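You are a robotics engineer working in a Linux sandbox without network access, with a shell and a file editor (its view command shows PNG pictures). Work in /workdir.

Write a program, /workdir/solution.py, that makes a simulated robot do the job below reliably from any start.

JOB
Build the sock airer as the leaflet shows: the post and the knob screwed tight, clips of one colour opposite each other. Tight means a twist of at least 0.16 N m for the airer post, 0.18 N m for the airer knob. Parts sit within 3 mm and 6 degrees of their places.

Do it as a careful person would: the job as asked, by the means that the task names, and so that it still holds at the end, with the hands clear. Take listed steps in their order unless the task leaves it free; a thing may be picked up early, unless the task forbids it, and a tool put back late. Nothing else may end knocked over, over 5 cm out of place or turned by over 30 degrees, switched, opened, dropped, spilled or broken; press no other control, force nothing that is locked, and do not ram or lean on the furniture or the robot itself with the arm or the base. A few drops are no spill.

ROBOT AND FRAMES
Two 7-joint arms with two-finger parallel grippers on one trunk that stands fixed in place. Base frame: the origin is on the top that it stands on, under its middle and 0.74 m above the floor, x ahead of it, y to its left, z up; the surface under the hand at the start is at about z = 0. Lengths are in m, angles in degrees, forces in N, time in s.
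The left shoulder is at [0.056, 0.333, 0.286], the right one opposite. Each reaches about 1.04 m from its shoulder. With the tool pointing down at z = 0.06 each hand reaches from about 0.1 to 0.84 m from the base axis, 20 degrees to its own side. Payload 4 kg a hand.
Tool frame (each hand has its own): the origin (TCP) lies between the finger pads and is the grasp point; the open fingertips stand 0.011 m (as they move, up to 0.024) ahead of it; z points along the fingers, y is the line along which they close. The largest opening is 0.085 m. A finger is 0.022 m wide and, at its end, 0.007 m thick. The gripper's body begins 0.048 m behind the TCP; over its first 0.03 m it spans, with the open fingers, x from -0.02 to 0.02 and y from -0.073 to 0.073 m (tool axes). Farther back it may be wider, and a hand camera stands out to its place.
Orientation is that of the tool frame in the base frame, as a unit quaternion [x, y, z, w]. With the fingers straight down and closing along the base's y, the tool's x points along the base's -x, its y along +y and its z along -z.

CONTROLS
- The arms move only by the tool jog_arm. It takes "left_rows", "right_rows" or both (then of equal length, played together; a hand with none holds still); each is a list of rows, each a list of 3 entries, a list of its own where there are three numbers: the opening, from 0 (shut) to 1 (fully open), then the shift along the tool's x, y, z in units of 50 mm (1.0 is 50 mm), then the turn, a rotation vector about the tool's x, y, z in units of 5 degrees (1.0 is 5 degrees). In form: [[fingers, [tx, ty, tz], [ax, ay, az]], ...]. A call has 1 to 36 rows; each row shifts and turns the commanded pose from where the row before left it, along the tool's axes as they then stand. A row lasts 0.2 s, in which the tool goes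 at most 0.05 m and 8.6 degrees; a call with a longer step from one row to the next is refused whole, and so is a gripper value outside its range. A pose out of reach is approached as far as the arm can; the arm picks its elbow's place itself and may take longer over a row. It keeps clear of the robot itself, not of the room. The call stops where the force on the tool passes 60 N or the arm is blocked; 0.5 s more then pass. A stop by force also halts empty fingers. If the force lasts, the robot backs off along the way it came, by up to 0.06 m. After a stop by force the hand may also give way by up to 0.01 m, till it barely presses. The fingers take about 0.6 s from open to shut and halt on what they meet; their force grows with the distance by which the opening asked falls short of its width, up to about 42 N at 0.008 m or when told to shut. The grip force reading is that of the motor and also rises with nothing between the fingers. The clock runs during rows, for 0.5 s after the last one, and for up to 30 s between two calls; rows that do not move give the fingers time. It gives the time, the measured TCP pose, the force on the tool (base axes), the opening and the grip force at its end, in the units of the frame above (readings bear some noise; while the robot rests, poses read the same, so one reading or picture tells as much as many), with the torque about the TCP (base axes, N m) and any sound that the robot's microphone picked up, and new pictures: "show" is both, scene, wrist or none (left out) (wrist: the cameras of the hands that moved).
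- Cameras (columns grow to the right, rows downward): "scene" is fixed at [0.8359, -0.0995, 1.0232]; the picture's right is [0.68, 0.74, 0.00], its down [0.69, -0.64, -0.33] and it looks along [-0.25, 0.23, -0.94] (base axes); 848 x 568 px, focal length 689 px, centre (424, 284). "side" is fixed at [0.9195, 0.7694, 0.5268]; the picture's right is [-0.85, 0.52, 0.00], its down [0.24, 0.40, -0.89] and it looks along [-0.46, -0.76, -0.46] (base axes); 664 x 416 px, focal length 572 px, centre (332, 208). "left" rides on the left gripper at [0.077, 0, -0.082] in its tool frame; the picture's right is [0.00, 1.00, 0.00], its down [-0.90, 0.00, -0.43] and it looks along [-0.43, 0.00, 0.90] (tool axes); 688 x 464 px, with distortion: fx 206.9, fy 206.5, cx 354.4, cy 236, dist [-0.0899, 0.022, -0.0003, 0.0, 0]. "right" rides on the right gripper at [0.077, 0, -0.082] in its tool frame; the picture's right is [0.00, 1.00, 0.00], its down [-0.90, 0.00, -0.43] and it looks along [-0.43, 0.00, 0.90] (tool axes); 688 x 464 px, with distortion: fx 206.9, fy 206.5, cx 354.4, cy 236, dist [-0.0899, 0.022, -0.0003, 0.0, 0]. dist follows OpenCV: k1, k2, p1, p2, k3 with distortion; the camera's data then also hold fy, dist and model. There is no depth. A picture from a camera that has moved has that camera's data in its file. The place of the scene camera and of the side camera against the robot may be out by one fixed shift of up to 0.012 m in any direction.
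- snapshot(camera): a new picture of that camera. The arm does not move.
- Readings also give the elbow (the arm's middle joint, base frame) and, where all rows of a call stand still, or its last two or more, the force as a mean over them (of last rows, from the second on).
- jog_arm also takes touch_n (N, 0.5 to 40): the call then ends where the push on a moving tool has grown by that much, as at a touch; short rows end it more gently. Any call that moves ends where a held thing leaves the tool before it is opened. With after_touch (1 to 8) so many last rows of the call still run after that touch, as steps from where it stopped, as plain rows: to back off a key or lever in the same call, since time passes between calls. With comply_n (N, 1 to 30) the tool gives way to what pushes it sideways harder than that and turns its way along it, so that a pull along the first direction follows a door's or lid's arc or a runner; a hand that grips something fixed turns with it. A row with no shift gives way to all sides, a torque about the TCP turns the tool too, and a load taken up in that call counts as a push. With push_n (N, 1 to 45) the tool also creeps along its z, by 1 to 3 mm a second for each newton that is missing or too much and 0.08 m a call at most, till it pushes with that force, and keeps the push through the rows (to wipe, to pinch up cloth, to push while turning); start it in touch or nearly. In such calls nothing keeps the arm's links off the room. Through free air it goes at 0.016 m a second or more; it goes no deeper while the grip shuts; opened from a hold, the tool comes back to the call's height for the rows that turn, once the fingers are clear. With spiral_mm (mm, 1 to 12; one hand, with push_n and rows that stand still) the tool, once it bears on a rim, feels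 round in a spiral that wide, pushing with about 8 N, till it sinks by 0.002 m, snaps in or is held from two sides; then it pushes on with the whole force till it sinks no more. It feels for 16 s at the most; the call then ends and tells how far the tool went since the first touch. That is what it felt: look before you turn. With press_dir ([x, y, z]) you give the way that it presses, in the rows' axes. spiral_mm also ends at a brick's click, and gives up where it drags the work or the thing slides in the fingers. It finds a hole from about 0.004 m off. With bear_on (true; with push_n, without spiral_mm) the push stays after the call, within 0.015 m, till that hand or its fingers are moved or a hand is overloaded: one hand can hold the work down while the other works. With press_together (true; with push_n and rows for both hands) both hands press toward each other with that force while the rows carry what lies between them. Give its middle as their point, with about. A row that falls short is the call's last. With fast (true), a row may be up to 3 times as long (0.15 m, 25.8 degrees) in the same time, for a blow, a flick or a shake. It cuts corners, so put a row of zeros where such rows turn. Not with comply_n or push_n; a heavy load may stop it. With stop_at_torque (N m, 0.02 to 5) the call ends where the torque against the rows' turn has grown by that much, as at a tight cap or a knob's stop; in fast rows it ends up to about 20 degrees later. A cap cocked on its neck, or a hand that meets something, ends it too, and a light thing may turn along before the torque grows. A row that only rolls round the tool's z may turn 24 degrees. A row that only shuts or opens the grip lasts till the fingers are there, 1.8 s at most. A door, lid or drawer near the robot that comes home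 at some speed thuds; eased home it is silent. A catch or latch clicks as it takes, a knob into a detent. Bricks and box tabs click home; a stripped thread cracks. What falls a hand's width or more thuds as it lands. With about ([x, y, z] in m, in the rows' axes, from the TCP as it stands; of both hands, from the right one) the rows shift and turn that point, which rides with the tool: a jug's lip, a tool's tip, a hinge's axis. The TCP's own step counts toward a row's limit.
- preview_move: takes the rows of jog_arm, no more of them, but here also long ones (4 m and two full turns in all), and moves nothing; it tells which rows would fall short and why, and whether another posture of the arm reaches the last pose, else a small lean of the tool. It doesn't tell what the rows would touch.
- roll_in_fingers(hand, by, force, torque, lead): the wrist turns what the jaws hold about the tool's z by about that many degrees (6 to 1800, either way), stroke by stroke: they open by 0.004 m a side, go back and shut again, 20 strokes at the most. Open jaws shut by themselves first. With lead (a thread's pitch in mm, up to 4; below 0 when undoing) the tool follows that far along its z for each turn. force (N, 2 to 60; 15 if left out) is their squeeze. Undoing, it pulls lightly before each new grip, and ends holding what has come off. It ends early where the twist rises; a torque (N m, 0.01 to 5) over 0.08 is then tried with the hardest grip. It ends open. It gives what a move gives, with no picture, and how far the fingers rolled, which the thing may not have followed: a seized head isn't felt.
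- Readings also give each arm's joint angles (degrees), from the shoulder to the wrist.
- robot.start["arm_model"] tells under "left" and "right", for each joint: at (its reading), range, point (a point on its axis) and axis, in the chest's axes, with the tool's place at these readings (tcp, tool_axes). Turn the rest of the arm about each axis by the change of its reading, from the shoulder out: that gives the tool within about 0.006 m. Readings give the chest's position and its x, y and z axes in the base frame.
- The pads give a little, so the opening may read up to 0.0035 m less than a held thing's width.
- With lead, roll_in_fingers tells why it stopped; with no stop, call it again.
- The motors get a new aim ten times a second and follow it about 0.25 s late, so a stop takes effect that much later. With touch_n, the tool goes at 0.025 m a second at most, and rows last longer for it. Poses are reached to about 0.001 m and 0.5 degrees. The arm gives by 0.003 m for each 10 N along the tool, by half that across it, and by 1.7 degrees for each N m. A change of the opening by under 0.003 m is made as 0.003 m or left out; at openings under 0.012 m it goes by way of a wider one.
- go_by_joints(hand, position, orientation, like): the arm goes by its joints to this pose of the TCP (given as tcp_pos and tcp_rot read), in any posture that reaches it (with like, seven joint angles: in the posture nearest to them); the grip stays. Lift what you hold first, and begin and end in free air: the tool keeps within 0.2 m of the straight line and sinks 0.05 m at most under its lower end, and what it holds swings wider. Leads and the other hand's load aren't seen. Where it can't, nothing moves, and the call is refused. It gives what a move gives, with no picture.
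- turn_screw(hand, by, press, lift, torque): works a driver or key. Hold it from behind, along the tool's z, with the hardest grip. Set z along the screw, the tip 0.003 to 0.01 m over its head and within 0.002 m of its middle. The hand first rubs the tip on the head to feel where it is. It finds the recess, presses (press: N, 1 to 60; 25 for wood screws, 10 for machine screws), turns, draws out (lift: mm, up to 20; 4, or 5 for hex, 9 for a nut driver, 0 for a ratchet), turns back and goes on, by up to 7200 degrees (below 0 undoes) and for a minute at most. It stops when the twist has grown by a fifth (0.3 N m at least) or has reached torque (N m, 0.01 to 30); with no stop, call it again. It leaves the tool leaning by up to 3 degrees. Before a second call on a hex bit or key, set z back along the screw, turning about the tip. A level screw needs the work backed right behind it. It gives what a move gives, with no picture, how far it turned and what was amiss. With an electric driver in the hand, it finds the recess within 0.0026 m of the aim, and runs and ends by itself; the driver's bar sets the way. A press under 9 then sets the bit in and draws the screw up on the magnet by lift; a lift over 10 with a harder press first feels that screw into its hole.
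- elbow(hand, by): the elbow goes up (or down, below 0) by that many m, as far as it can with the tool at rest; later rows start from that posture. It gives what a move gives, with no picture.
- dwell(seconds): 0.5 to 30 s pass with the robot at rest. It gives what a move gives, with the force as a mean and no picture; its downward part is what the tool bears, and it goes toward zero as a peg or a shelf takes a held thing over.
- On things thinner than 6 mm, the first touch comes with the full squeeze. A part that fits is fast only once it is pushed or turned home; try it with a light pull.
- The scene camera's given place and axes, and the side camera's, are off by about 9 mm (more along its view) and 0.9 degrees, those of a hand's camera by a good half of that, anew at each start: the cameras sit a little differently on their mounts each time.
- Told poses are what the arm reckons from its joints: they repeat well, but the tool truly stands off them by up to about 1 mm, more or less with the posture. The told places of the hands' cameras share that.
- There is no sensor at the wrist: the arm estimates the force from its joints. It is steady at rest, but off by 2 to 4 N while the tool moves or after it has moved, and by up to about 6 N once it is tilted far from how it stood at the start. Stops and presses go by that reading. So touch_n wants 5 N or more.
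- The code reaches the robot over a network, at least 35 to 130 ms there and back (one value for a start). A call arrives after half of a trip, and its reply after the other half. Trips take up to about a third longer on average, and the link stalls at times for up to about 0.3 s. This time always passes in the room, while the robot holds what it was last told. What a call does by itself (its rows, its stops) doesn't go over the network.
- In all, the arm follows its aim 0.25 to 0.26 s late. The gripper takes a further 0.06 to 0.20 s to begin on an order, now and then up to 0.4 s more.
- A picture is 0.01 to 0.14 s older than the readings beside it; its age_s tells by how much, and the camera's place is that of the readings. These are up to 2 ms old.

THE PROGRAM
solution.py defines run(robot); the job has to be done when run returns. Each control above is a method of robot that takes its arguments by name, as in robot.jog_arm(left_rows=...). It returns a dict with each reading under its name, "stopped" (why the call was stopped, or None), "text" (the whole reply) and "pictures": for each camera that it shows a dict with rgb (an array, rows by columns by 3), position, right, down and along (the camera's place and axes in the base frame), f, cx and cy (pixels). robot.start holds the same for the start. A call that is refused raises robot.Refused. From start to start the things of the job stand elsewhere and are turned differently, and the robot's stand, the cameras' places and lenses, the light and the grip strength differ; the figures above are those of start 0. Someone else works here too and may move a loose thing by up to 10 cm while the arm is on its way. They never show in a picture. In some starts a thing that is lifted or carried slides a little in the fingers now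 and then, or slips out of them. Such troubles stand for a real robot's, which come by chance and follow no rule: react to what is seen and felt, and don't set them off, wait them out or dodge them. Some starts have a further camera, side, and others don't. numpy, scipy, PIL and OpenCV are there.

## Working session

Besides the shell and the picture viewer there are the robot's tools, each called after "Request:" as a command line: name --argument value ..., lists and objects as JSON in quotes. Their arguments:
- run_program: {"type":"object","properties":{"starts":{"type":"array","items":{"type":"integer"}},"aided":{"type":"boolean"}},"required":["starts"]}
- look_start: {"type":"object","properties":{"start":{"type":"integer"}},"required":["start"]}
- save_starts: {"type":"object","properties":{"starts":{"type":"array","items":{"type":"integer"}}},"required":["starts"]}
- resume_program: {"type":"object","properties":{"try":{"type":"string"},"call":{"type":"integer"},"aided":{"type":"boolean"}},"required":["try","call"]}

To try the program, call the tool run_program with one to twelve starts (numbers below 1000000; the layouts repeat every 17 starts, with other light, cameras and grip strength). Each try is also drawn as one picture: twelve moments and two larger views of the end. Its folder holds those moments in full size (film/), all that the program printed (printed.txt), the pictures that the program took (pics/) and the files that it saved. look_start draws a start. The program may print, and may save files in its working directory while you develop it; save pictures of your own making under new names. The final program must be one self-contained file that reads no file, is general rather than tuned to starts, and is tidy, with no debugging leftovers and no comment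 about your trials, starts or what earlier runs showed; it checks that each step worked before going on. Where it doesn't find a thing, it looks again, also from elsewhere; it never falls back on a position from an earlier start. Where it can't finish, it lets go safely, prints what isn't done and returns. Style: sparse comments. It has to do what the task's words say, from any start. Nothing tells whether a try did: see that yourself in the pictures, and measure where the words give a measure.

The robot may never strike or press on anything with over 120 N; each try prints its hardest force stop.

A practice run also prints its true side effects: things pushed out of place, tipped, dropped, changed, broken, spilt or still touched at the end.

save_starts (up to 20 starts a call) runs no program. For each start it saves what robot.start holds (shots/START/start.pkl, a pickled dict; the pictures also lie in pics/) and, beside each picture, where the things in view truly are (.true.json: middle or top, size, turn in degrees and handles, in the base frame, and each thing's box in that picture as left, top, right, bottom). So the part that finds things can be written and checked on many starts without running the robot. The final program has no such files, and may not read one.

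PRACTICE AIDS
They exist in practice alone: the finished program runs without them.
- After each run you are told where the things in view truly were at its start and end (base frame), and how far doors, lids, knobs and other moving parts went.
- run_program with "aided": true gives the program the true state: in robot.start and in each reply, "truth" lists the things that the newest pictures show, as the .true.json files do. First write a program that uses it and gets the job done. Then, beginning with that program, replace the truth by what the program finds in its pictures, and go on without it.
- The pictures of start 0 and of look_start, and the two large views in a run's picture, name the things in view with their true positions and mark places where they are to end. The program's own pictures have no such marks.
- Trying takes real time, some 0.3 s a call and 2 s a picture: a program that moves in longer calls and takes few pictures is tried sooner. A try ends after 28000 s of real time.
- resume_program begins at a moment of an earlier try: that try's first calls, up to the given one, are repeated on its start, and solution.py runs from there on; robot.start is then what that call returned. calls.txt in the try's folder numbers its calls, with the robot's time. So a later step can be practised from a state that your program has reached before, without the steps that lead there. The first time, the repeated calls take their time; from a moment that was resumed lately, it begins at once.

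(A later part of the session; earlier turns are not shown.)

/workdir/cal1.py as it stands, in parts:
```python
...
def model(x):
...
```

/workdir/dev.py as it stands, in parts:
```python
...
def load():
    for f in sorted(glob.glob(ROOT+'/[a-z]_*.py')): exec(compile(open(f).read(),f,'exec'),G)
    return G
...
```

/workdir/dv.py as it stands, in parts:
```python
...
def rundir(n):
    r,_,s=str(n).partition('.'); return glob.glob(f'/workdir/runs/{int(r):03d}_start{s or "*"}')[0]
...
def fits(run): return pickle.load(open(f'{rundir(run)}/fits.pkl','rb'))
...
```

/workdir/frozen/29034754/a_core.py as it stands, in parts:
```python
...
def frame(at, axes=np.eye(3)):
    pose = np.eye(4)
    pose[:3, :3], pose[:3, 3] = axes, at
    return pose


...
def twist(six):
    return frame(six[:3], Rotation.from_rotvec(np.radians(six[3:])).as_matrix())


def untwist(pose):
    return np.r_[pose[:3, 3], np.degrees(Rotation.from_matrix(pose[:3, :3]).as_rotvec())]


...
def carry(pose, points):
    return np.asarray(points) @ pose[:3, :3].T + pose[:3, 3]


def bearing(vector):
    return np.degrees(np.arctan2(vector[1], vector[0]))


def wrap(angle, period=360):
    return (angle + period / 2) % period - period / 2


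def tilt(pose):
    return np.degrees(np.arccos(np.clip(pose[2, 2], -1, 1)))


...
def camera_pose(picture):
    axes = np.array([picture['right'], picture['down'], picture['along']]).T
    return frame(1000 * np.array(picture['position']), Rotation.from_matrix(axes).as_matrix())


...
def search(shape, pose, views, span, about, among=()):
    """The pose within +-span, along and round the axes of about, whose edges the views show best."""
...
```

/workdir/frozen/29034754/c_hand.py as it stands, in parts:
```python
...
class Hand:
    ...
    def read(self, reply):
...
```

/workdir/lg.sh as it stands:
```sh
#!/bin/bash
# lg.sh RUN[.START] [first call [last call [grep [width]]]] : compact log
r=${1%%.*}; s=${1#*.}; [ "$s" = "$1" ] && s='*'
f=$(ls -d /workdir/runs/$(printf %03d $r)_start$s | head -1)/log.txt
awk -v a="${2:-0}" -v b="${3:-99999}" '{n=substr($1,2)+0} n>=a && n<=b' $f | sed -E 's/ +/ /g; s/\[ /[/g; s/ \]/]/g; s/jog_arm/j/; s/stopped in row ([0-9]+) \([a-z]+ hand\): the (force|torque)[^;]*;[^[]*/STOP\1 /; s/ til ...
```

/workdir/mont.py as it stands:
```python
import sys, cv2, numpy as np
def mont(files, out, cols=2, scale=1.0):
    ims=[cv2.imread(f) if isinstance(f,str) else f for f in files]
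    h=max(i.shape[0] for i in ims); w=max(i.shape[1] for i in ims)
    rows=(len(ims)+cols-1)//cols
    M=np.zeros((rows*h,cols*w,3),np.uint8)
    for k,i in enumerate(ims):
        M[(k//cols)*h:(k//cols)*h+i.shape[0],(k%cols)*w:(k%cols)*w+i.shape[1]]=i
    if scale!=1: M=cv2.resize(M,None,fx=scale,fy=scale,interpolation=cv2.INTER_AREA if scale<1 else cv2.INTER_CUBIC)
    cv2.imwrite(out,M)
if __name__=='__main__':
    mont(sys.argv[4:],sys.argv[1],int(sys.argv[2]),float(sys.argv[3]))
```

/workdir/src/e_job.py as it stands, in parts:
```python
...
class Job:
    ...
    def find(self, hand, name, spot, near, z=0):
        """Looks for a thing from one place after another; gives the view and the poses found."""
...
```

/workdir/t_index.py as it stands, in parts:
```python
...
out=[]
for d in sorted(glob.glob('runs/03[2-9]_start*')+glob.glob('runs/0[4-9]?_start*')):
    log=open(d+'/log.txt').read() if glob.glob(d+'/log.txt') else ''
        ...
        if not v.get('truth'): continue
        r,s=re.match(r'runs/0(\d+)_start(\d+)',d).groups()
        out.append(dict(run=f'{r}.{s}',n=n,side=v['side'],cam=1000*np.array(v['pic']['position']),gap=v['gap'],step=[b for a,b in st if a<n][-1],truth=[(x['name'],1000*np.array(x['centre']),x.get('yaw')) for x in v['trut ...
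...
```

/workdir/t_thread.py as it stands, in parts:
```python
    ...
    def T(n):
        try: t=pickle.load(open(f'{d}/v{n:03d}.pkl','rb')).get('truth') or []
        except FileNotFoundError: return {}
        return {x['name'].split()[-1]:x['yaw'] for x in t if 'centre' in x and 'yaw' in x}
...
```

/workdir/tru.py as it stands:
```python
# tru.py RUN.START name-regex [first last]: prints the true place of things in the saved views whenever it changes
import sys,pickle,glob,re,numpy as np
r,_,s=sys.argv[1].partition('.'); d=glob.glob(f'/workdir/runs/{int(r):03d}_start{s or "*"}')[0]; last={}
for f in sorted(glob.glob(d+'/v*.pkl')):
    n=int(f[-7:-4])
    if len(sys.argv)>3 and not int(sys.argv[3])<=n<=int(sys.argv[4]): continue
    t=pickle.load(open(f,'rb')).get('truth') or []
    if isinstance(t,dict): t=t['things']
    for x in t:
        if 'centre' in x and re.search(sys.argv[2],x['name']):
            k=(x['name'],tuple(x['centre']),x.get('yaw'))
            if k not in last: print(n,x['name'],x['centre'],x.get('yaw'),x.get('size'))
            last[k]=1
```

```bash
cd /workdir
grep -h "mount" runs/035_start*/log.txt | grep "fit HUB" | sed -E 's/ +/ /g; s/.*fit HUB \[[^]]*\] ([0-9.]+).*mount/\1/' | paste - - ; ./lg.sh 35.28 50 110 'fit|NOTE|\{' 170 | uniq
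```

```text
1.00 [-2.6 -4.64 2.26 -0.27 -0.4 0.23]	0.93 [ 1.7 2.22 -0.92 0.38 -0.54 -0.31]
1.00 [-1.47 -3.61 -7.16 -0.5 0.56 0.3 ]	0.91 [ 0.88 -3.6 -2.15 -0. 0.04 -0.2 ]
1.00 [ 2.42 -3.11 5.18 -0.46 -0.28 0.63]	0.93 [ 4.48 -1.49 -0.29 -0.09 -0.25 -0.27]
0.90 [-0.88 -1.84 -4.61 -0.8 -0.2 -0.47]	0.89 [-1.08 7.6 -8.57 -0.02 0.02 0.37]
1.00 [ 1.65 3.34 4.93 -0.46 0.29 0.07]	0.89 [ 0.79 4.8 4.35 -0.16 -0.25 0.83]
1.00 [ 2.29 -4.21 -1.62 -0.02 0.18 0.33]	0.89 [ 4.04 -0.15 10.46 0.21 -0.15 0.4 ]
1.00 [2.3 1.94 8.98 0.03 0.01 0.53]	0.91 [-2.15 -4.57 -5.45 -0.28 0.11 -0. ]
[55 t80 p12] elbow r 0 {'by': 0.1} [621.1 -128.5 201.3] F [2.2, -1.5, 1.8] Tz -0.03 w 29.10 q [-2 68 12 51 109 -109 -52] 
[58 t82 p13] fit POST [13] 0.39 [615.97 -113.53 105.99] tilt 0.58 hd 110.27 d [-0.27 -0.98 -0.05 -0.22 0.1 -0.]
[58 t82 p13] fit POST [13] 0.46 [616.05 -113.71 107.23] tilt 1.41 hd 110.28 d [-0.47 -1. 1.19 -0.09 -1.62 -0.]
[58 t82 p13] fit POST [13] 0.43 [615.38 -112.15 107.95] tilt 2.94 hd 110.28 d [1.22 -0.92 1.92 -0.12 -3.17 -0.01]
[58 t82 p13] fit POST [13] 0.42 [598.87 -73.82 116.37] tilt 30.11 hd 110.42 d [17.34 1.33 -0.09 0.88 -10.36 0.07]
[58 t82 p13] fit POST [13] 0.30 [622.15 -134.16 114.61] tilt 22.98 hd 110.21 d [3.15 0.26 5.19 0.31 2.73 -0.]
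[58 t82 p13] fit FOOT [13] 0.80 [514.81 -31.74 -0.31] hd 0.00 d [10.03 -4.72 -0.31 0. 0. 0.]
[61 t85 p14] fit POST [14] 0.62 [486.43 -169.64 107.35] tilt 0.05 hd 110.23 d [-0.15 -0.91 -0.46 -0.1 0.19 0.04]
[61 t85 p14] fit POST [14] 0.85 [486.07 -168.82 104.] tilt 0.89 hd 110.24 d [0.73 -0.86 -3.81 -0.02 1.05 0.04]
[61 t85 p14] fit POST [14] 0.85 [486.07 -168.82 104.] tilt 0.89 hd 110.24 d [0.73 -0.86 -3.81 -0.02 1.06 0.04]
[61 t85 p14] fit FOOT [14] 0.66 [514.54 -33.73 -0.29] hd 0.00 d [-0.27 -1.98 -0.29 0. 0. 0.]
[61 t85 p14] fit FOOT [14] 0.67 [514.5 -33.81 -0.23] hd 0.00 d [-0.31 -2.07 -0.23 0. 0. 0.]
[61 t85 p14] fit FOOT [14] 0.68 [514.49 -33.84 -0.22] hd 0.00 d [-0.33 0.7 -0.22 0. 0. 0.]
[64 t92 p14] j r 11 {'touch_n': 6} [518.9 -48.2 131.7] F [1.6, -1.9, 2.2] Tz 0.01 w 29.10 q [4 63 6 81 112 -91 -32] 
[66 t94 p15] fit POST [15] 0.80 [515.03 -34.18 47.2] tilt 0.20 hd 110.09 d [-0.09 0.22 -0.16 0.15 0.09 0.]
[66 t94 p15] fit POST [15] 0.79 [515.04 -34.18 46.97] tilt 0.31 hd 110.09 d [-0.09 0.21 -0.39 0.14 0.22 0.]
[66 t94 p15] fit FOOT [13, 14, 15] 0.73 [514.57 -33.32 -0.24] hd 0.00 d [0.03 0.41 -0.24 0. 0. 0.]
[66 t94 p15] NOTE off [-0.97 -0.14 0.2 -0.11 0.16 -0.12]
[67 t97 p15] j r 10 {'touch_n': 6} [518.1 -47. 129.6] F [1.1, -1.5, 2.2] Tz -0.05 w 29.10 q [4 63 6 81 112 -91 -32] 
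[68 t101 p15] j r 18 {'touch_n': 6} [518.7 -48.3 125.8] F [2.9, -1.0, 2.4] Tz 0.07 w 29.10 q [4 64 6 81 112 -91 -32] STOP18 
[70 t102 p16] fit POST [16] 0.82 [514.59 -33.12 41.23] tilt 0.27 hd 110.18 d [-0.01 -0.04 -0.08 -0.02 0.06 0.]
[70 t102 p16] fit POST [16] 0.81 [514.59 -33.11 41.09] tilt 0.29 hd 110.17 d [-0.01 -0.05 -0.22 -0.02 0.13 0.]
[70 t102 p16] NOTE depth 8.25 [0.36 0.41] 0.27
[71 t120 p16] j r 5 {'push_n': 8, 'spiral_mm': 2.5} [517.2 -50. 125.6] F [7.1, -2.8, 10.3] Tz -0.08 w 29.10 q [3 63 5 83 111 -89 -30] 
[71 t120 p16] NOTE spiral None
[73 t121 p17] fit POST [17] 0.62 [515.39 -35.28 41.47] tilt 1.49 hd 108.70 d [-0.98 -0.42 0.78 -0.33 0.7 0.]
[73 t121 p17] fit POST [17] 0.73 [515.83 -36.63 41.43] tilt 2.22 hd 108.69 d [-2.41 -0.4 0.74 -0.31 1.78 0.01]
[73 t121 p17] fit POST [17] 0.73 [515.83 -36.62 41.43] tilt 2.23 hd 108.69 d [-2.4 -0.41 0.74 -0.31 1.78 0.01]
[73 t121 p17] NOTE depth 8.78 [-1.74 -1.45] 2.22
[75 t123 p17] NOTE TROUBLE the part does not go in
[81 t131 p17] elbow r 0 {'by': 0.1} [630. -135.1 234.7] F [2.8, -1.3, 0.5] Tz 0.05 w 29.10 q [-6 68 5 46 112 -110 -58] 
[84 t134 p18] fit POST [18] 0.74 [627.12 -121.53 107.1] tilt 0.34 hd 110.52 d [0. 0.1 -0.05 0.02 0.03 0.]
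[84 t134 p18] fit POST [18] 0.76 [627.15 -121.58 106.95] tilt 0.44 hd 110.52 d [-0.05 0.09 -0.2 0.02 0.16 0.]
[84 t134 p18] fit FOOT [18] 0.78 [515.42 -31.82 -0.07] hd 0.00 d [0.85 1.5 -0.07 0. 0. 0.]
[87 t137 p19] fit POST [19] 0.83 [485.85 -169.86 107.46] tilt 0.28 hd 110.42 d [-0.19 -0.3 0.01 -0.19 0.16 0.]
[87 t137 p19] fit POST [19] 0.83 [485.84 -169.9 107.35] tilt 0.34 hd 110.42 d [-0.23 -0.27 -0.09 -0.17 0.25 0.]
[87 t137 p19] fit FOOT [19] 0.50 [514.47 -33.47 -0.1] hd 0.00 d [-0.95 -1.65 -0.1 0. 0. 0.]
[87 t137 p19] fit FOOT [19] 0.52 [514.39 -33.75 -0.05] hd 0.00 d [-1.03 -1.92 -0.05 0. 0. 0.]
[87 t137 p19] fit FOOT [19] 0.37 [503.29 -29.24 -0.02] hd 0.00 d [-1.22 -0.28 -0.02 0. 0. 0.]
[90 t144 p19] j r 11 {'touch_n': 6} [519.4 -48.8 130.9] F [2.1, -1.9, 3.0] Tz 0.07 w 29.10 q [0 64 0 80 114 -89 -33] 
[92 t145 p20] fit POST [20] 0.76 [515.16 -34.12 47.42] tilt 0.13 hd 109.93 d [0.01 0.15 -0. 0.11 -0. 0.]
[92 t145 p20] fit POST [20] 0.76 [515.16 -34.12 47.42] tilt 0.13 hd 109.93 d [0.01 0.15 -0.01 0.11 0. 0.]
[92 t145 p20] fit FOOT [18, 19, 20] 0.67 [514.47 -33.38 -0.35] hd 0.00 d [0.08 0.36 -0.35 0. 0. 0.]
[92 t145 p20] NOTE off [-0.93 -0.39 0.42 0.11 0.06 -0.28]
[93 t148 p20] j r 11 {'touch_n': 6} [519.5 -48.4 128.6] F [0.8, -2.0, 1.2] Tz -0.17 w 29.10 q [0 65 0 80 114 -89 -33] 
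[94 t152 p20] j r 18 {'touch_n': 6} [519.3 -48.5 124.7] F [2.2, -1.3, 4.4] Tz 0.06 w 29.10 q [0 65 0 80 114 -89 -33] STOP15 
[96 t153 p21] fit POST [21] 0.80 [515. -33.77 41.1] tilt 0.14 hd 109.92 d [-0.08 0.04 -0.02 0.02 0.06 0.]
[96 t153 p21] fit POST [21] 0.80 [515. -33.76 41.04] tilt 0.15 hd 109.92 d [-0.07 0.04 -0.08 0.02 0.09 0.]
[96 t153 p21] NOTE depth 8.12 [0.61 -0.27] 0.14
[97 t165 p21] j r 5 {'push_n': 8, 'spiral_mm': 2.5} [516.6 -43.8 114.7] F [2.1, -1.8, 3.0] Tz -0.09 w 29.10 q [1 67 0 77 116 -90 -33] stopped in row 5 (right hand): it sa
[97 t165 p21] NOTE spiral stopped in row 5 (right hand): it sank and bears again, or is held from two sides; the commanded pose is now the measured one
[99 t166 p22] fit POST [22] 0.77 [512.65 -29.62 32.21] tilt 0.99 hd 112.28 d [-2.17 -0.25 0.81 -0.21 1.68 0.01]
[99 t166 p22] fit POST [22] 0.76 [512.7 -29.75 31.94] tilt 1.40 hd 112.29 d [-2.33 -0.25 0.54 -0.2 2.14 0.02]
[99 t166 p22] fit POST [22] 0.76 [512.7 -29.76 31.94] tilt 1.40 hd 112.29 d [-2.33 -0.24 0.54 -0.19 2.15 0.02]
[99 t166 p22] NOTE depth -0.60 [-2.4 4.79] 0.99
```

```bash
cd /workdir && python3 tru.py 35.28 'foot|post$' 1 26; ./lg.sh 35.28 0 125 'fit FOOT' 120 | uniq | head -5;  ./lg.sh 35.28 99 125 'fit FOOT' 120 | uniq; python3 dv.py 35.28 13 14 15 19 -13 -14
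```

```text
1 airer foot [0.507, -0.031, 0.021] -9.0 [0.128, 0.128, 0.042]
1 airer post [0.447, -0.367, 0.019] 64.0 [0.03, 0.03, 0.144]
13 airer post [0.613, -0.115, 0.175] -58.0 [0.03, 0.03, 0.144]
14 airer post [0.482, -0.169, 0.177] -58.0 [0.03, 0.03, 0.144]
15 airer post [0.51, -0.035, 0.12] -58.0 [0.03, 0.03, 0.144]
16 airer post [0.51, -0.035, 0.114] -58.0 [0.03, 0.03, 0.144]
17 airer post [0.509, -0.037, 0.114] -60.0 [0.03, 0.03, 0.144]
18 airer post [0.623, -0.123, 0.179] -58.0 [0.03, 0.03, 0.144]
19 airer post [0.482, -0.171, 0.18] -58.0 [0.03, 0.03, 0.144]
20 airer post [0.511, -0.036, 0.12] -58.0 [0.03, 0.03, 0.144]
21 airer post [0.51, -0.035, 0.114] -59.0 [0.03, 0.03, 0.144]
22 airer post [0.507, -0.031, 0.105] -57.0 [0.03, 0.03, 0.144]
25 airer post [0.507, -0.031, 0.1] -40.0 [0.03, 0.03, 0.144]
26 airer post [0.507, -0.031, 0.1] -56.0 [0.03, 0.03, 0.144]
[6 t9 p1] fit FOOT [1] 0.75 [507.26 -28.71 -5.63] hd 0.00 d [-1.24 -2.21 -5.63 0. 0. 0.]
[34 t42 p9] fit FOOT [9] 0.75 [504.78 -27.02 -0.38] hd 0.00 d [-2.48 1.69 -0.38 0. 0. 0.]
[34 t42 p9] fit FOOT [9] 0.75 [504.78 -27.02 -0.38] hd 0.00 d [-2.48 1.7 -0.38 0. 0. 0.]
[34 t42 p9] fit FOOT [9] 0.75 [504.78 -27.02 -0.38] hd 0.00 d [-0.63 -0.07 -0.38 0. 0. 0.]
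[58 t82 p13] fit FOOT [13] 0.80 [514.81 -31.74 -0.31] hd 0.00 d [10.03 -4.72 -0.31 0. 0. 0.]
[112 t191 p23] fit FOOT [23] 0.89 [505.47 -31.79 -0.5] hd 0.00 d [-9. 1.59 -0.5 0. 0. 0.]
[116 t197 p24] fit FOOT [24] 1.00 [503.52 -30.65 -0.44] hd 0.00 d [-1.95 1.15 -0.44 0. 0. 0.]
```

View /workdir/view/a.png

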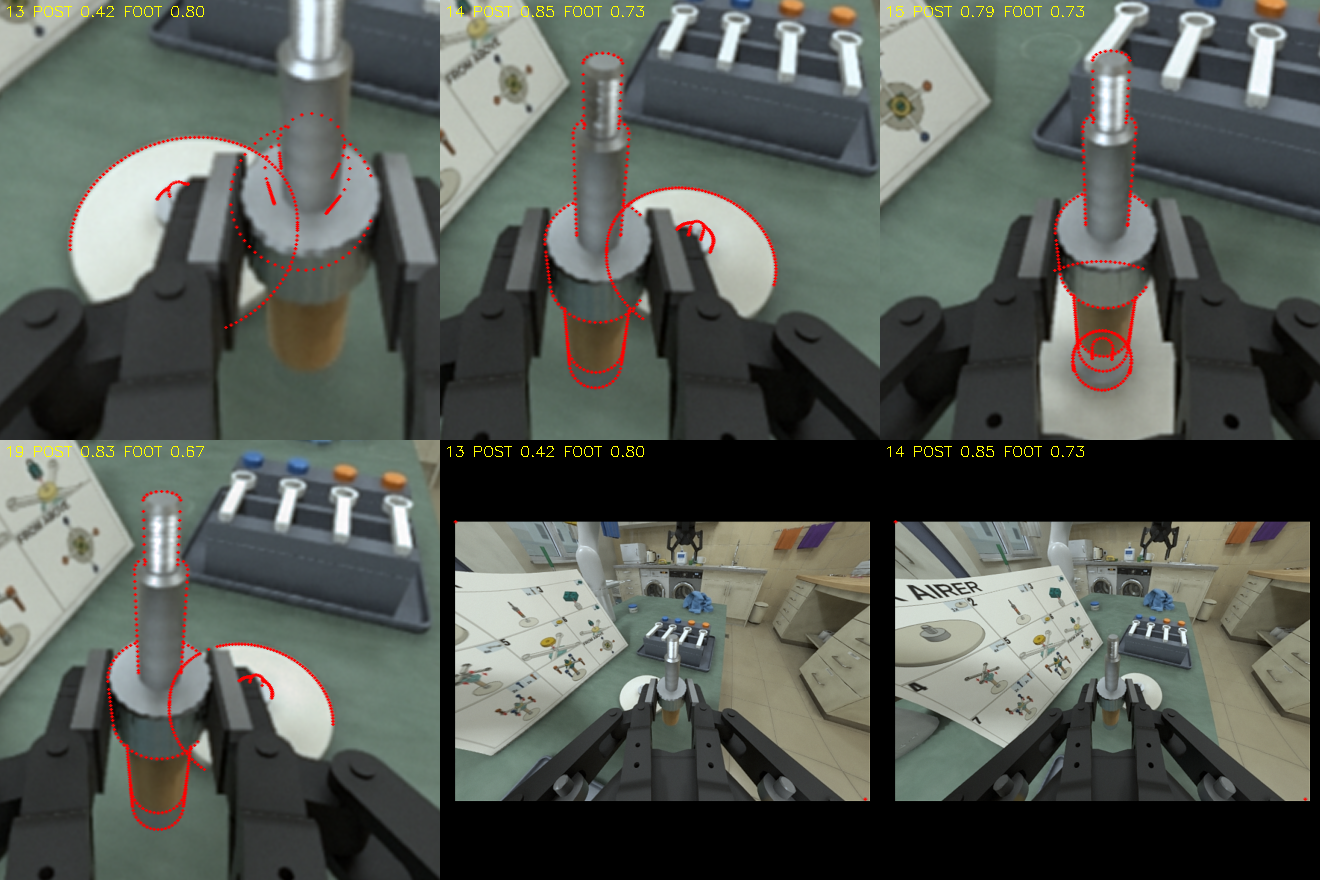

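```bash
cd /workdir && ./lg.sh 35.28 0 34 'fit HUB' 190; python3 tru.py 35.28 'hub' 1 9; grep -h "mount" runs/03[2345]_start*/log.txt | grep "fit HUB" | sed -E 's/ +/ /g; s/\[ /[/g; s/.*fit HUB \[[^]]*\] ([0-9.]+) \[[-0-9.]+ [-0-9.]+ ([-0-9.]+).*/\2/' | awk '$1<50' | tr '\n' ' '; python3 dv.py 35.28 3 4 5 6 7 8
```

```text
[9 t13 p2] fit HUB [2] 1.00 [493.88 -301.84 -2.97] hd -3.71 d [-2.35 -4.04 -6.97 0. 0. -3.71]
[13 t17 p3] fit HUB [3] 1.00 [494.16 -302.64 -2.26] hd -3.69 d [0.33 -0.78 -6.26 0. 0. 0.02]
[17 t21 p4] fit HUB [4] 1.00 [494.37 -303.93 -0.87] hd -3.78 d [0.62 -2.06 -4.87 0. 0. -0.07]
[20 t25 p5] fit HUB [5] 1.00 [492.66 -304.57 -0.88] hd -3.76 d [-1.05 -2.8 -4.88 0. 0. -0.05]
[23 t29 p6] fit HUB [6] 1.00 [490.92 -304.98 -0.93] hd -3.64 d [-2.75 -3.32 -4.93 0. 0. 0.07]
[27 t34 p7] fit HUB [7] 1.00 [491.23 -301.18 -0.53] hd -3.75 d [-2.69 0.48 -4.53 0. 0. -0.05]
[30 t37 p8] fit HUB [8] 1.00 [490.56 -300.5 -1.12] hd -3.64 d [-3.41 1.13 -5.12 0. 0. 0.06]
[30 t37 p8] fit HUB [3, 4, 5, 6, 7, 8] 0.90 [492.74 -302.55 4.] hd -3.31 d [0.08 -0.23 -0. 0. 0. 0.4] mount [-0.88 -1.84 -4.61 -0.8 -0.2 -0.47]
1 airer hub [0.493, -0.303, 0.014] -3.0 [0.056, 0.056, 0.02]
4.01 3.96 4. 3.99 3.98 4. 4. 3.98 4. 4.01 3.98 4.01 4.01 4.01 4. 3.98 4. 4.01 4. 3.98 4.01 3.98 4.02 4. 4. 4. 4.02 3.98 4. 4.01 3.99 4. 4.02 3.99 4.02 4. 4.01 4.01 4.01 
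```

View /workdir/view/a.png

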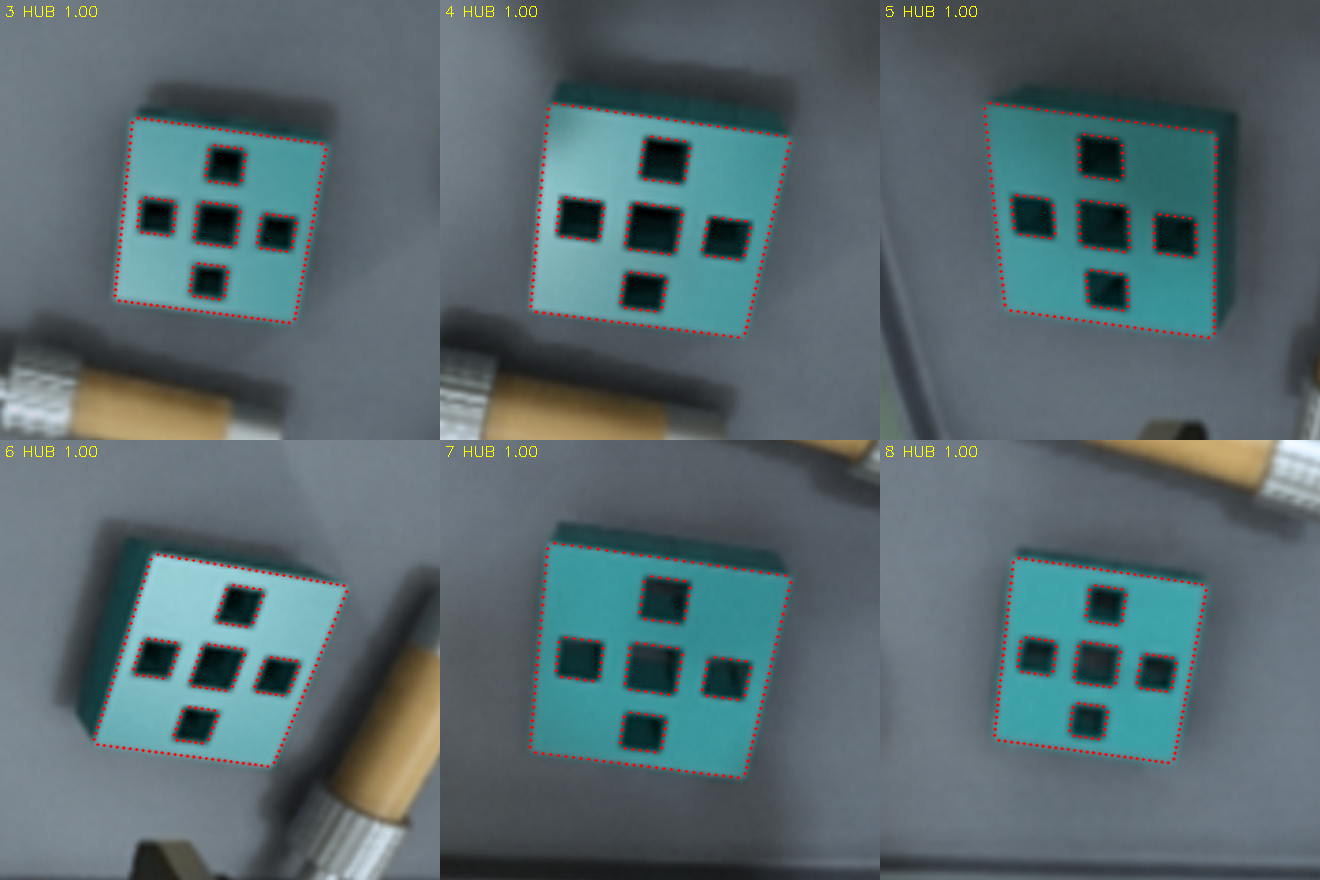

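```bash
cd /workdir && cat > t_mount.py <<'E'
# reference mount from truth: per-view fits of hub/foot against true places
from dv import *
from scipy.optimize import least_squares
def obs(run,side):
    F=fits(run); last={}
    for name,vs,p,s,_ in F:
        if name in('HUB','FOOT') and len(vs)==1 and s>.78: last[(vs[0],name)]=p
    out=[]
    for (n,name),p in last.items():
        d=pickle.load(open(f'{rundir(run)}/v{n:03d}.pkl','rb'))
        if d['side']!=side: continue
        T=[x for x in d['truth'] if x['name']=='airer '+name.lower() and 'centre' in x]
        if not T: continue
        c=1000*np.array(T[0]['centre']); top=20 if name=='HUB' else 14
        true=np.r_[c[:2],(round(c[2]-10)+20 if name=='HUB' else 14)]
        if name=='HUB' and min(abs(true[2]-24),abs(true[2]-138))>1: continue
        told=camera_pose(d['pic']); used=told@twist(d['mount'])
        out.append((n,name,told,carry(inv(used),carry(p,(0,0,top))),true,wrap(bearing(p[:2,0])-T[0]['yaw'],90),used))
    return out
def res(m,O):
    r=[]
    for n,name,told,local,true,_,_ in O:
        seen=carry(inv(told@twist(m)),true); d=norm(local)
        r.append((seen[:2]/seen[2]-local[:2]/local[2])*d*local[2]/d)
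        r[-1]=np.r_[r[-1],(norm(seen)-d)*(.3 if name=='HUB' and true[2]<50 else 0)]
    return np.array(r)
def ref(run,side):
    O=obs(run,side); return least_squares(lambda m:np.r_[res(m,O).ravel(),m[:3]/20,m[3:]/2],np.zeros(6),loss='soft_l1').x,O
if __name__=='__main__':
  for run in sys.argv[2:]:
    m,O=ref(run,sys.argv[1]); used=untwist(inv(O[-1][2])@O[-1][6])
    print(run,len(O),'ref',m,'rms %.2f'%res(m,O)[:,:2].std(),'used',used,'rms %.2f'%res(used,O)[:,:2].std())
    if len(sys.argv)==3:
        for o,r,u in zip(O,res(m,O),res(used,O)): print(o[0],o[1],r,u)
E
python3 t_mount.py right 35.28; python3 t_mount.py right 35.22 35.24 35.26 35.31 35.34 35.35 34.28
```

```text
35.28 24 ref [-2.21  0.04 -5.57 -0.12  0.16  0.04] rms 1.32 used [-0.88 -1.84 -4.61 -0.8  -0.2  -0.47] rms 1.78
2 HUB [ 0.14  3.02 -0.4 ] [ 1.21  0.75 -0.79]
3 HUB [ 0.22  2.33 -0.13] [ 1.05  0.6  -0.5 ]
4 HUB [0.41 0.71 0.22] [ 0.19  0.42 -0.05]
5 HUB [0.39 1.27 0.15] [ 0.23 -0.22  0.04]
6 HUB [-0.37 -0.38  0.1 ] [ 0.52 -0.16 -0.36]
7 HUB [ 0.06 -0.22  0.2 ] [-0.15 -0.47 -0.09]
8 HUB [-0.83 -0.9  -0.05] [ 0.02 -2.61 -0.43]
13 FOOT [-6.66 -0.41  0.  ] [-6.54 -3.13  0.  ]
23 FOOT [-0.14  3.17  0.  ] [ 1.71  0.09 -0.  ]
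24 FOOT [ 0.61 -0.19  0.  ] [ 2.3  -2.94 -0.  ]
25 FOOT [0.74 1.12 0.  ] [ 2.45 -1.59 -0.  ]
27 HUB [ 0.87 -0.04  0.15] [ 2.16 -2.   -0.28]
28 HUB [-0.57  0.52  0.2 ] [-0.52  0.14 -0.27]
29 HUB [-0.09  0.44  0.12] [-0.75  0.76 -0.07]
30 FOOT [-0.23 -1.07  0.  ] [ 1.21 -3.51 -0.  ]
31 FOOT [ 0.19 -0.65  0.  ] [ 1.05 -2.35 -0.  ]
33 HUB [ 0.16 -0.22  0.  ] [-0.74  0.47  0.  ]
34 FOOT [-0.05 -1.57  0.  ] [ 1.83 -4.59 -0.  ]
34 HUB [-0.28 -0.37 -0.  ] [ 0.41 -1.76 -0.  ]
35 HUB [-0.53 -0.29  0.  ] [-0.01 -1.43 -0.  ]
74 HUB [-0.06 -0.37  0.  ] [ 0.15 -1.07 -0.  ]
75 HUB [ 0.53 -0.18  0.  ] [ 0.17 -0.21 -0.  ]
77 HUB [-0.48 -1.09  0.  ] [ 0.2  -2.46 -0.  ]
101 HUB [0.51 0.26 0.  ] [ 1.   -0.86 -0.  ]
35.22 25 ref [-1.99 -4.76  2.12 -0.32 -0.47  0.22] rms 0.34 used [-2.6  -4.64  2.26 -0.27 -0.4   0.23] rms 0.37
35.24 27 ref [-3.05 -4.06 -7.73 -0.55  0.85  0.37] rms 0.44 used [-1.47 -3.61 -7.16 -0.5   0.56  0.3 ] rms 0.51
35.26 25 ref [ 2.18 -2.6   5.26 -0.32 -0.14  0.46] rms 0.28 used [ 2.42 -3.11  5.18 -0.46 -0.28  0.63] rms 0.38
35.31 25 ref [ 1.97  3.13  4.49 -0.54  0.27  0.12] rms 0.41 used [ 1.65  3.34  4.93 -0.46  0.29  0.07] rms 0.43
35.34 28 ref [ 2.15 -5.21 -2.35 -0.18  0.29  0.44] rms 0.62 used [ 2.29 -4.21 -1.62 -0.02  0.18  0.33] rms 0.78
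35.35 26 ref [ 3.98  0.99  8.5  -0.31 -0.35  0.6 ] rms 0.55 used [2.3  1.94 8.98 0.03 0.01 0.53] rms 0.67
34.28 23 ref [ 1.38 -2.84 -4.11 -1.05 -0.93  0.57] rms 1.06 used [-0.42 -1.24 -4.68 -0.63 -0.32  0.36] rms 1.52
```

```bash
cd /workdir && cat > t_posterr.py <<'E'
from dv import *
import re
for d in sorted(glob.glob('runs/03[2-9]_start*')):
    run=re.sub(r'runs/0(\d+)_start',r'\1.',d); log=open(d+'/log.txt').read()
    m=re.search(r'p(\d+)\] NOTE off',log)
    if not m: continue
    n=int(m[1]); F=fits(run); v=pickle.load(open(f'{d}/v{n:03d}.pkl','rb'))
    if not v['truth']: continue
    T={x['name']:1000*np.array(x['centre']) for x in v['truth'] if 'centre' in x}
    P=max([(s,k) for k,(nm,vs,p,s,_) in enumerate(F) if nm=='POST' and vs==[n]]); P=F[P[1]][2]
    Ft=[p for nm,vs,p,s,_ in F if nm=='FOOT' and n in vs][-1]
    if 'airer post' not in T or 'airer foot' not in T: continue
    ep=carry(P,(0,0,72))-T['airer post']; ef=Ft[:2,3]-T['airer foot'][:2]
    seg=log[m.end():log.find('STEP 2')]
    print(run,'lean %.0f'%(180-tilt(v['tool'])),'post err',ep,'foot err',ef,'rel',ef-ep[:2],'spiral' if 'spiral' in seg else '',seg.count('TROUBLE') or '')
E
python3 t_posterr.py
```

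```text
32.18 lean 63 post err [0.13 0.55 0.02] foot err [-0.32  0.81] rel [-0.46  0.26]  
32.19 lean 62 post err [ 0.04 -0.02 -0.98] foot err [-0.07 -1.16] rel [-0.12 -1.13]  
32.20 lean 62 post err [ 1.13 -1.4   0.93] foot err [ 0.25 -1.31] rel [-0.87  0.09]  
32.21 lean 63 post err [-0.18  0.84 -1.22] foot err [0.   0.63] rel [ 0.18 -0.22]  
32.25 lean 62 post err [ 0.4   0.75 -1.47] foot err [0.43 0.51] rel [ 0.04 -0.24]  
32.30 lean 61 post err [-0.88  0.31  0.36] foot err [-1.55 -0.43] rel [-0.67 -0.74]  
32.32 lean 62 post err [-0.32  0.26 -0.69] foot err [-0.94 -0.42] rel [-0.62 -0.68]  
33.22 lean 72 post err [-0.43  0.66  0.05] foot err [-1.02  0.51] rel [-0.59 -0.15]  
33.23 lean 72 post err [ 0.08  1.02 -0.22] foot err [ 1.26 -2.27] rel [ 1.18 -3.29]  
33.24 lean 1 post err [-0.87  0.14 -0.64] foot err [-0.82 -0.14] rel [ 0.05 -0.28]  
33.26 lean 73 post err [-1.06  0.9  -0.76] foot err [-0.33 -0.12] rel [ 0.73 -1.02]  
33.27 lean 72 post err [ 0.83 -0.45 -0.39] foot err [ 0.44 -1.53] rel [-0.39 -1.07]  
33.29 lean 72 post err [ 0.3  -0.21 -0.72] foot err [ 0.44 -0.56] rel [ 0.14 -0.36] spiral 1
33.31 lean 72 post err [-0.38  0.43  0.53] foot err [0.01 0.  ] rel [ 0.39 -0.43]  5
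33.33 lean 72 post err [-1.05  2.27 -0.84] foot err [-0.29  0.92] rel [ 0.75 -1.36]  
33.34 lean 72 post err [-0.78  0.47  0.45] foot err [-1.37  0.15] rel [-0.58 -0.32]  6
33.37 lean 72 post err [0.06 0.35 0.26] foot err [0.64 0.02] rel [ 0.58 -0.33]  
33.45 lean 73 post err [ 0.2   0.98 -0.81] foot err [1.92 0.77] rel [ 1.72 -0.21]  
33.47 lean 72 post err [-0.68 -0.73  0.37] foot err [-0.99 -1.82] rel [-0.31 -1.09]  
34.22 lean 72 post err [-0.04  1.    0.83] foot err [-0.9   0.51] rel [-0.86 -0.5 ]  
34.24 lean 1 post err [0.03 0.21 0.53] foot err [-0.74 -0.2 ] rel [-0.77 -0.4 ]  
34.26 lean 72 post err [-0.43  1.22 -0.36] foot err [-0.89 -0.05] rel [-0.46 -1.27]  
34.28 lean 72 post err [ 2.36  1.53 -4.2 ] foot err [ 6.06 -2.68] rel [ 3.7 -4.2]  6
34.31 lean 73 post err [-0.55  1.27  0.43] foot err [0.23 0.03] rel [ 0.78 -1.24]  
34.34 lean 74 post err [-1.25  0.44  0.85] foot err [-1.26  0.53] rel [-0.01  0.09]  
34.35 lean 73 post err [0.49 1.2  0.43] foot err [0.61 0.71] rel [ 0.12 -0.49]  
34.36 lean 72 post err [-0.65  1.6  -1.05] foot err [ 0.04 -0.11] rel [ 0.69 -1.7 ]  
34.37 lean 73 post err [-0.05  0.86 -0.02] foot err [1.37 0.08] rel [ 1.42 -0.78]  
34.38 lean 73 post err [ 0.14  0.11 -1.18] foot err [0.11 0.46] rel [-0.03  0.34]  
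34.41 lean 0 post err [0.24 1.56 0.27] foot err [0.15 1.58] rel [-0.1   0.02]  
34.45 lean 72 post err [ 0.62  1.71 -0.58] foot err [1.77 0.81] rel [ 1.15 -0.89]  
35.22 lean 72 post err [0.16 0.63 0.11] foot err [-0.81  0.4 ] rel [-0.97 -0.23]  
35.24 lean 1 post err [-0.89 -0.24 -0.37] foot err [-0.97 -0.35] rel [-0.08 -0.1 ]  
35.26 lean 72 post err [-0.93  0.92 -0.48] foot err [-0.99 -0.78] rel [-0.06 -1.7 ]  
35.28 lean 73 post err [ 4.83  0.97 -0.8 ] foot err [ 7.57 -2.32] rel [ 2.74 -3.29] spiral 1
35.31 lean 73 post err [-0.83  0.92  0.03] foot err [0.16 0.46] rel [ 0.99 -0.46]  
35.34 lean 72 post err [-0.75  0.37 -0.08] foot err [-1.26  0.49] rel [-0.51  0.11]  
35.35 lean 72 post err [-0.15  1.17  0.06] foot err [0.52 1.55] rel [0.68 0.38]  
```

```bash
cd /workdir && cat > t_mount2.py <<'E'
from t_mount import *
am=pickle.load(open('runs/035_start28/ck_1.pkl','rb'))['arm_model']
def fk(model,j):
    pose=frame((0,0,285.8))
    for point,axis,turn in zip(model['point'],model['axis'],j-model['at']):
        pv=frame(1000*np.array(point)); pose=pose@pv@twist([0,0,0,*turn*np.array(axis)])@inv(pv)
    return pose@frame(1000*np.array(model['tcp']),np.transpose(model['tool_axes']))
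for run in sys.argv[2:]:
    side=sys.argv[1]; O=obs(run,side); model=pickle.load(open(rundir(run)+'/ck_1.pkl','rb'))['arm_model'][side]
    J=[pickle.load(open(f'{rundir(run)}/v{o[0]:03d}.pkl','rb'))['joints'] for o in O]
    def r(x):
        P=[(o[0],o[1],fk(model,j+x[6:])@inv(fk(model,j))@o[2],*o[3:]) for o,j in zip(O,J)]
        return res(x[:6],P)
    x=least_squares(lambda x:np.r_[r(x).ravel(),x[:3]/20,x[3:6]/2,x[6:]/1],np.zeros(13),loss='soft_l1').x
    print(run,'mount',x[:6],'joint offsets',x[6:],'rms %.2f'%r(x)[:,:2].std(),'max %.1f'%np.abs(r(x)).max())
E
python3 t_mount2.py right 35.28 34.28 35.22 35.34 35.35 35.24
```

```text
35.28 mount [-0.95  0.04 -4.78 -0.21 -0.32  0.08] joint offsets [ 0.21 -0.14 -0.03  0.17  0.47 -0.23 -0.05] rms 0.27 max 0.7
34.28 mount [-1.05 -0.17 -5.04 -0.23 -0.34 -0.17] joint offsets [ 0.21 -0.2  -0.01  0.19  0.47 -0.25  0.01] rms 0.22 max 0.9
35.22 mount [-3.06 -4.65  1.94 -0.32 -0.26  0.12] joint offsets [-0.17  0.01 -0.03  0.02 -0.12 -0.03 -0.05] rms 0.26 max 0.6
35.34 mount [ 1.56 -4.17 -1.34  0.05  0.34  0.31] joint offsets [-0.13 -0.04  0.   -0.06 -0.03  0.06 -0.05] rms 0.25 max 0.5
35.35 mount [ 2.61  1.4   8.59 -0.14  0.04  0.28] joint offsets [ 0.22  0.06  0.32 -0.07 -0.09  0.11 -0.09] rms 0.35 max 1.1
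35.24 mount [-3.25 -3.23 -7.19 -0.42  0.88  0.33] joint offsets [-0.25 -0.03 -0.13 -0.03 -0.07 -0.01  0.06] rms 0.30 max 0.7
```

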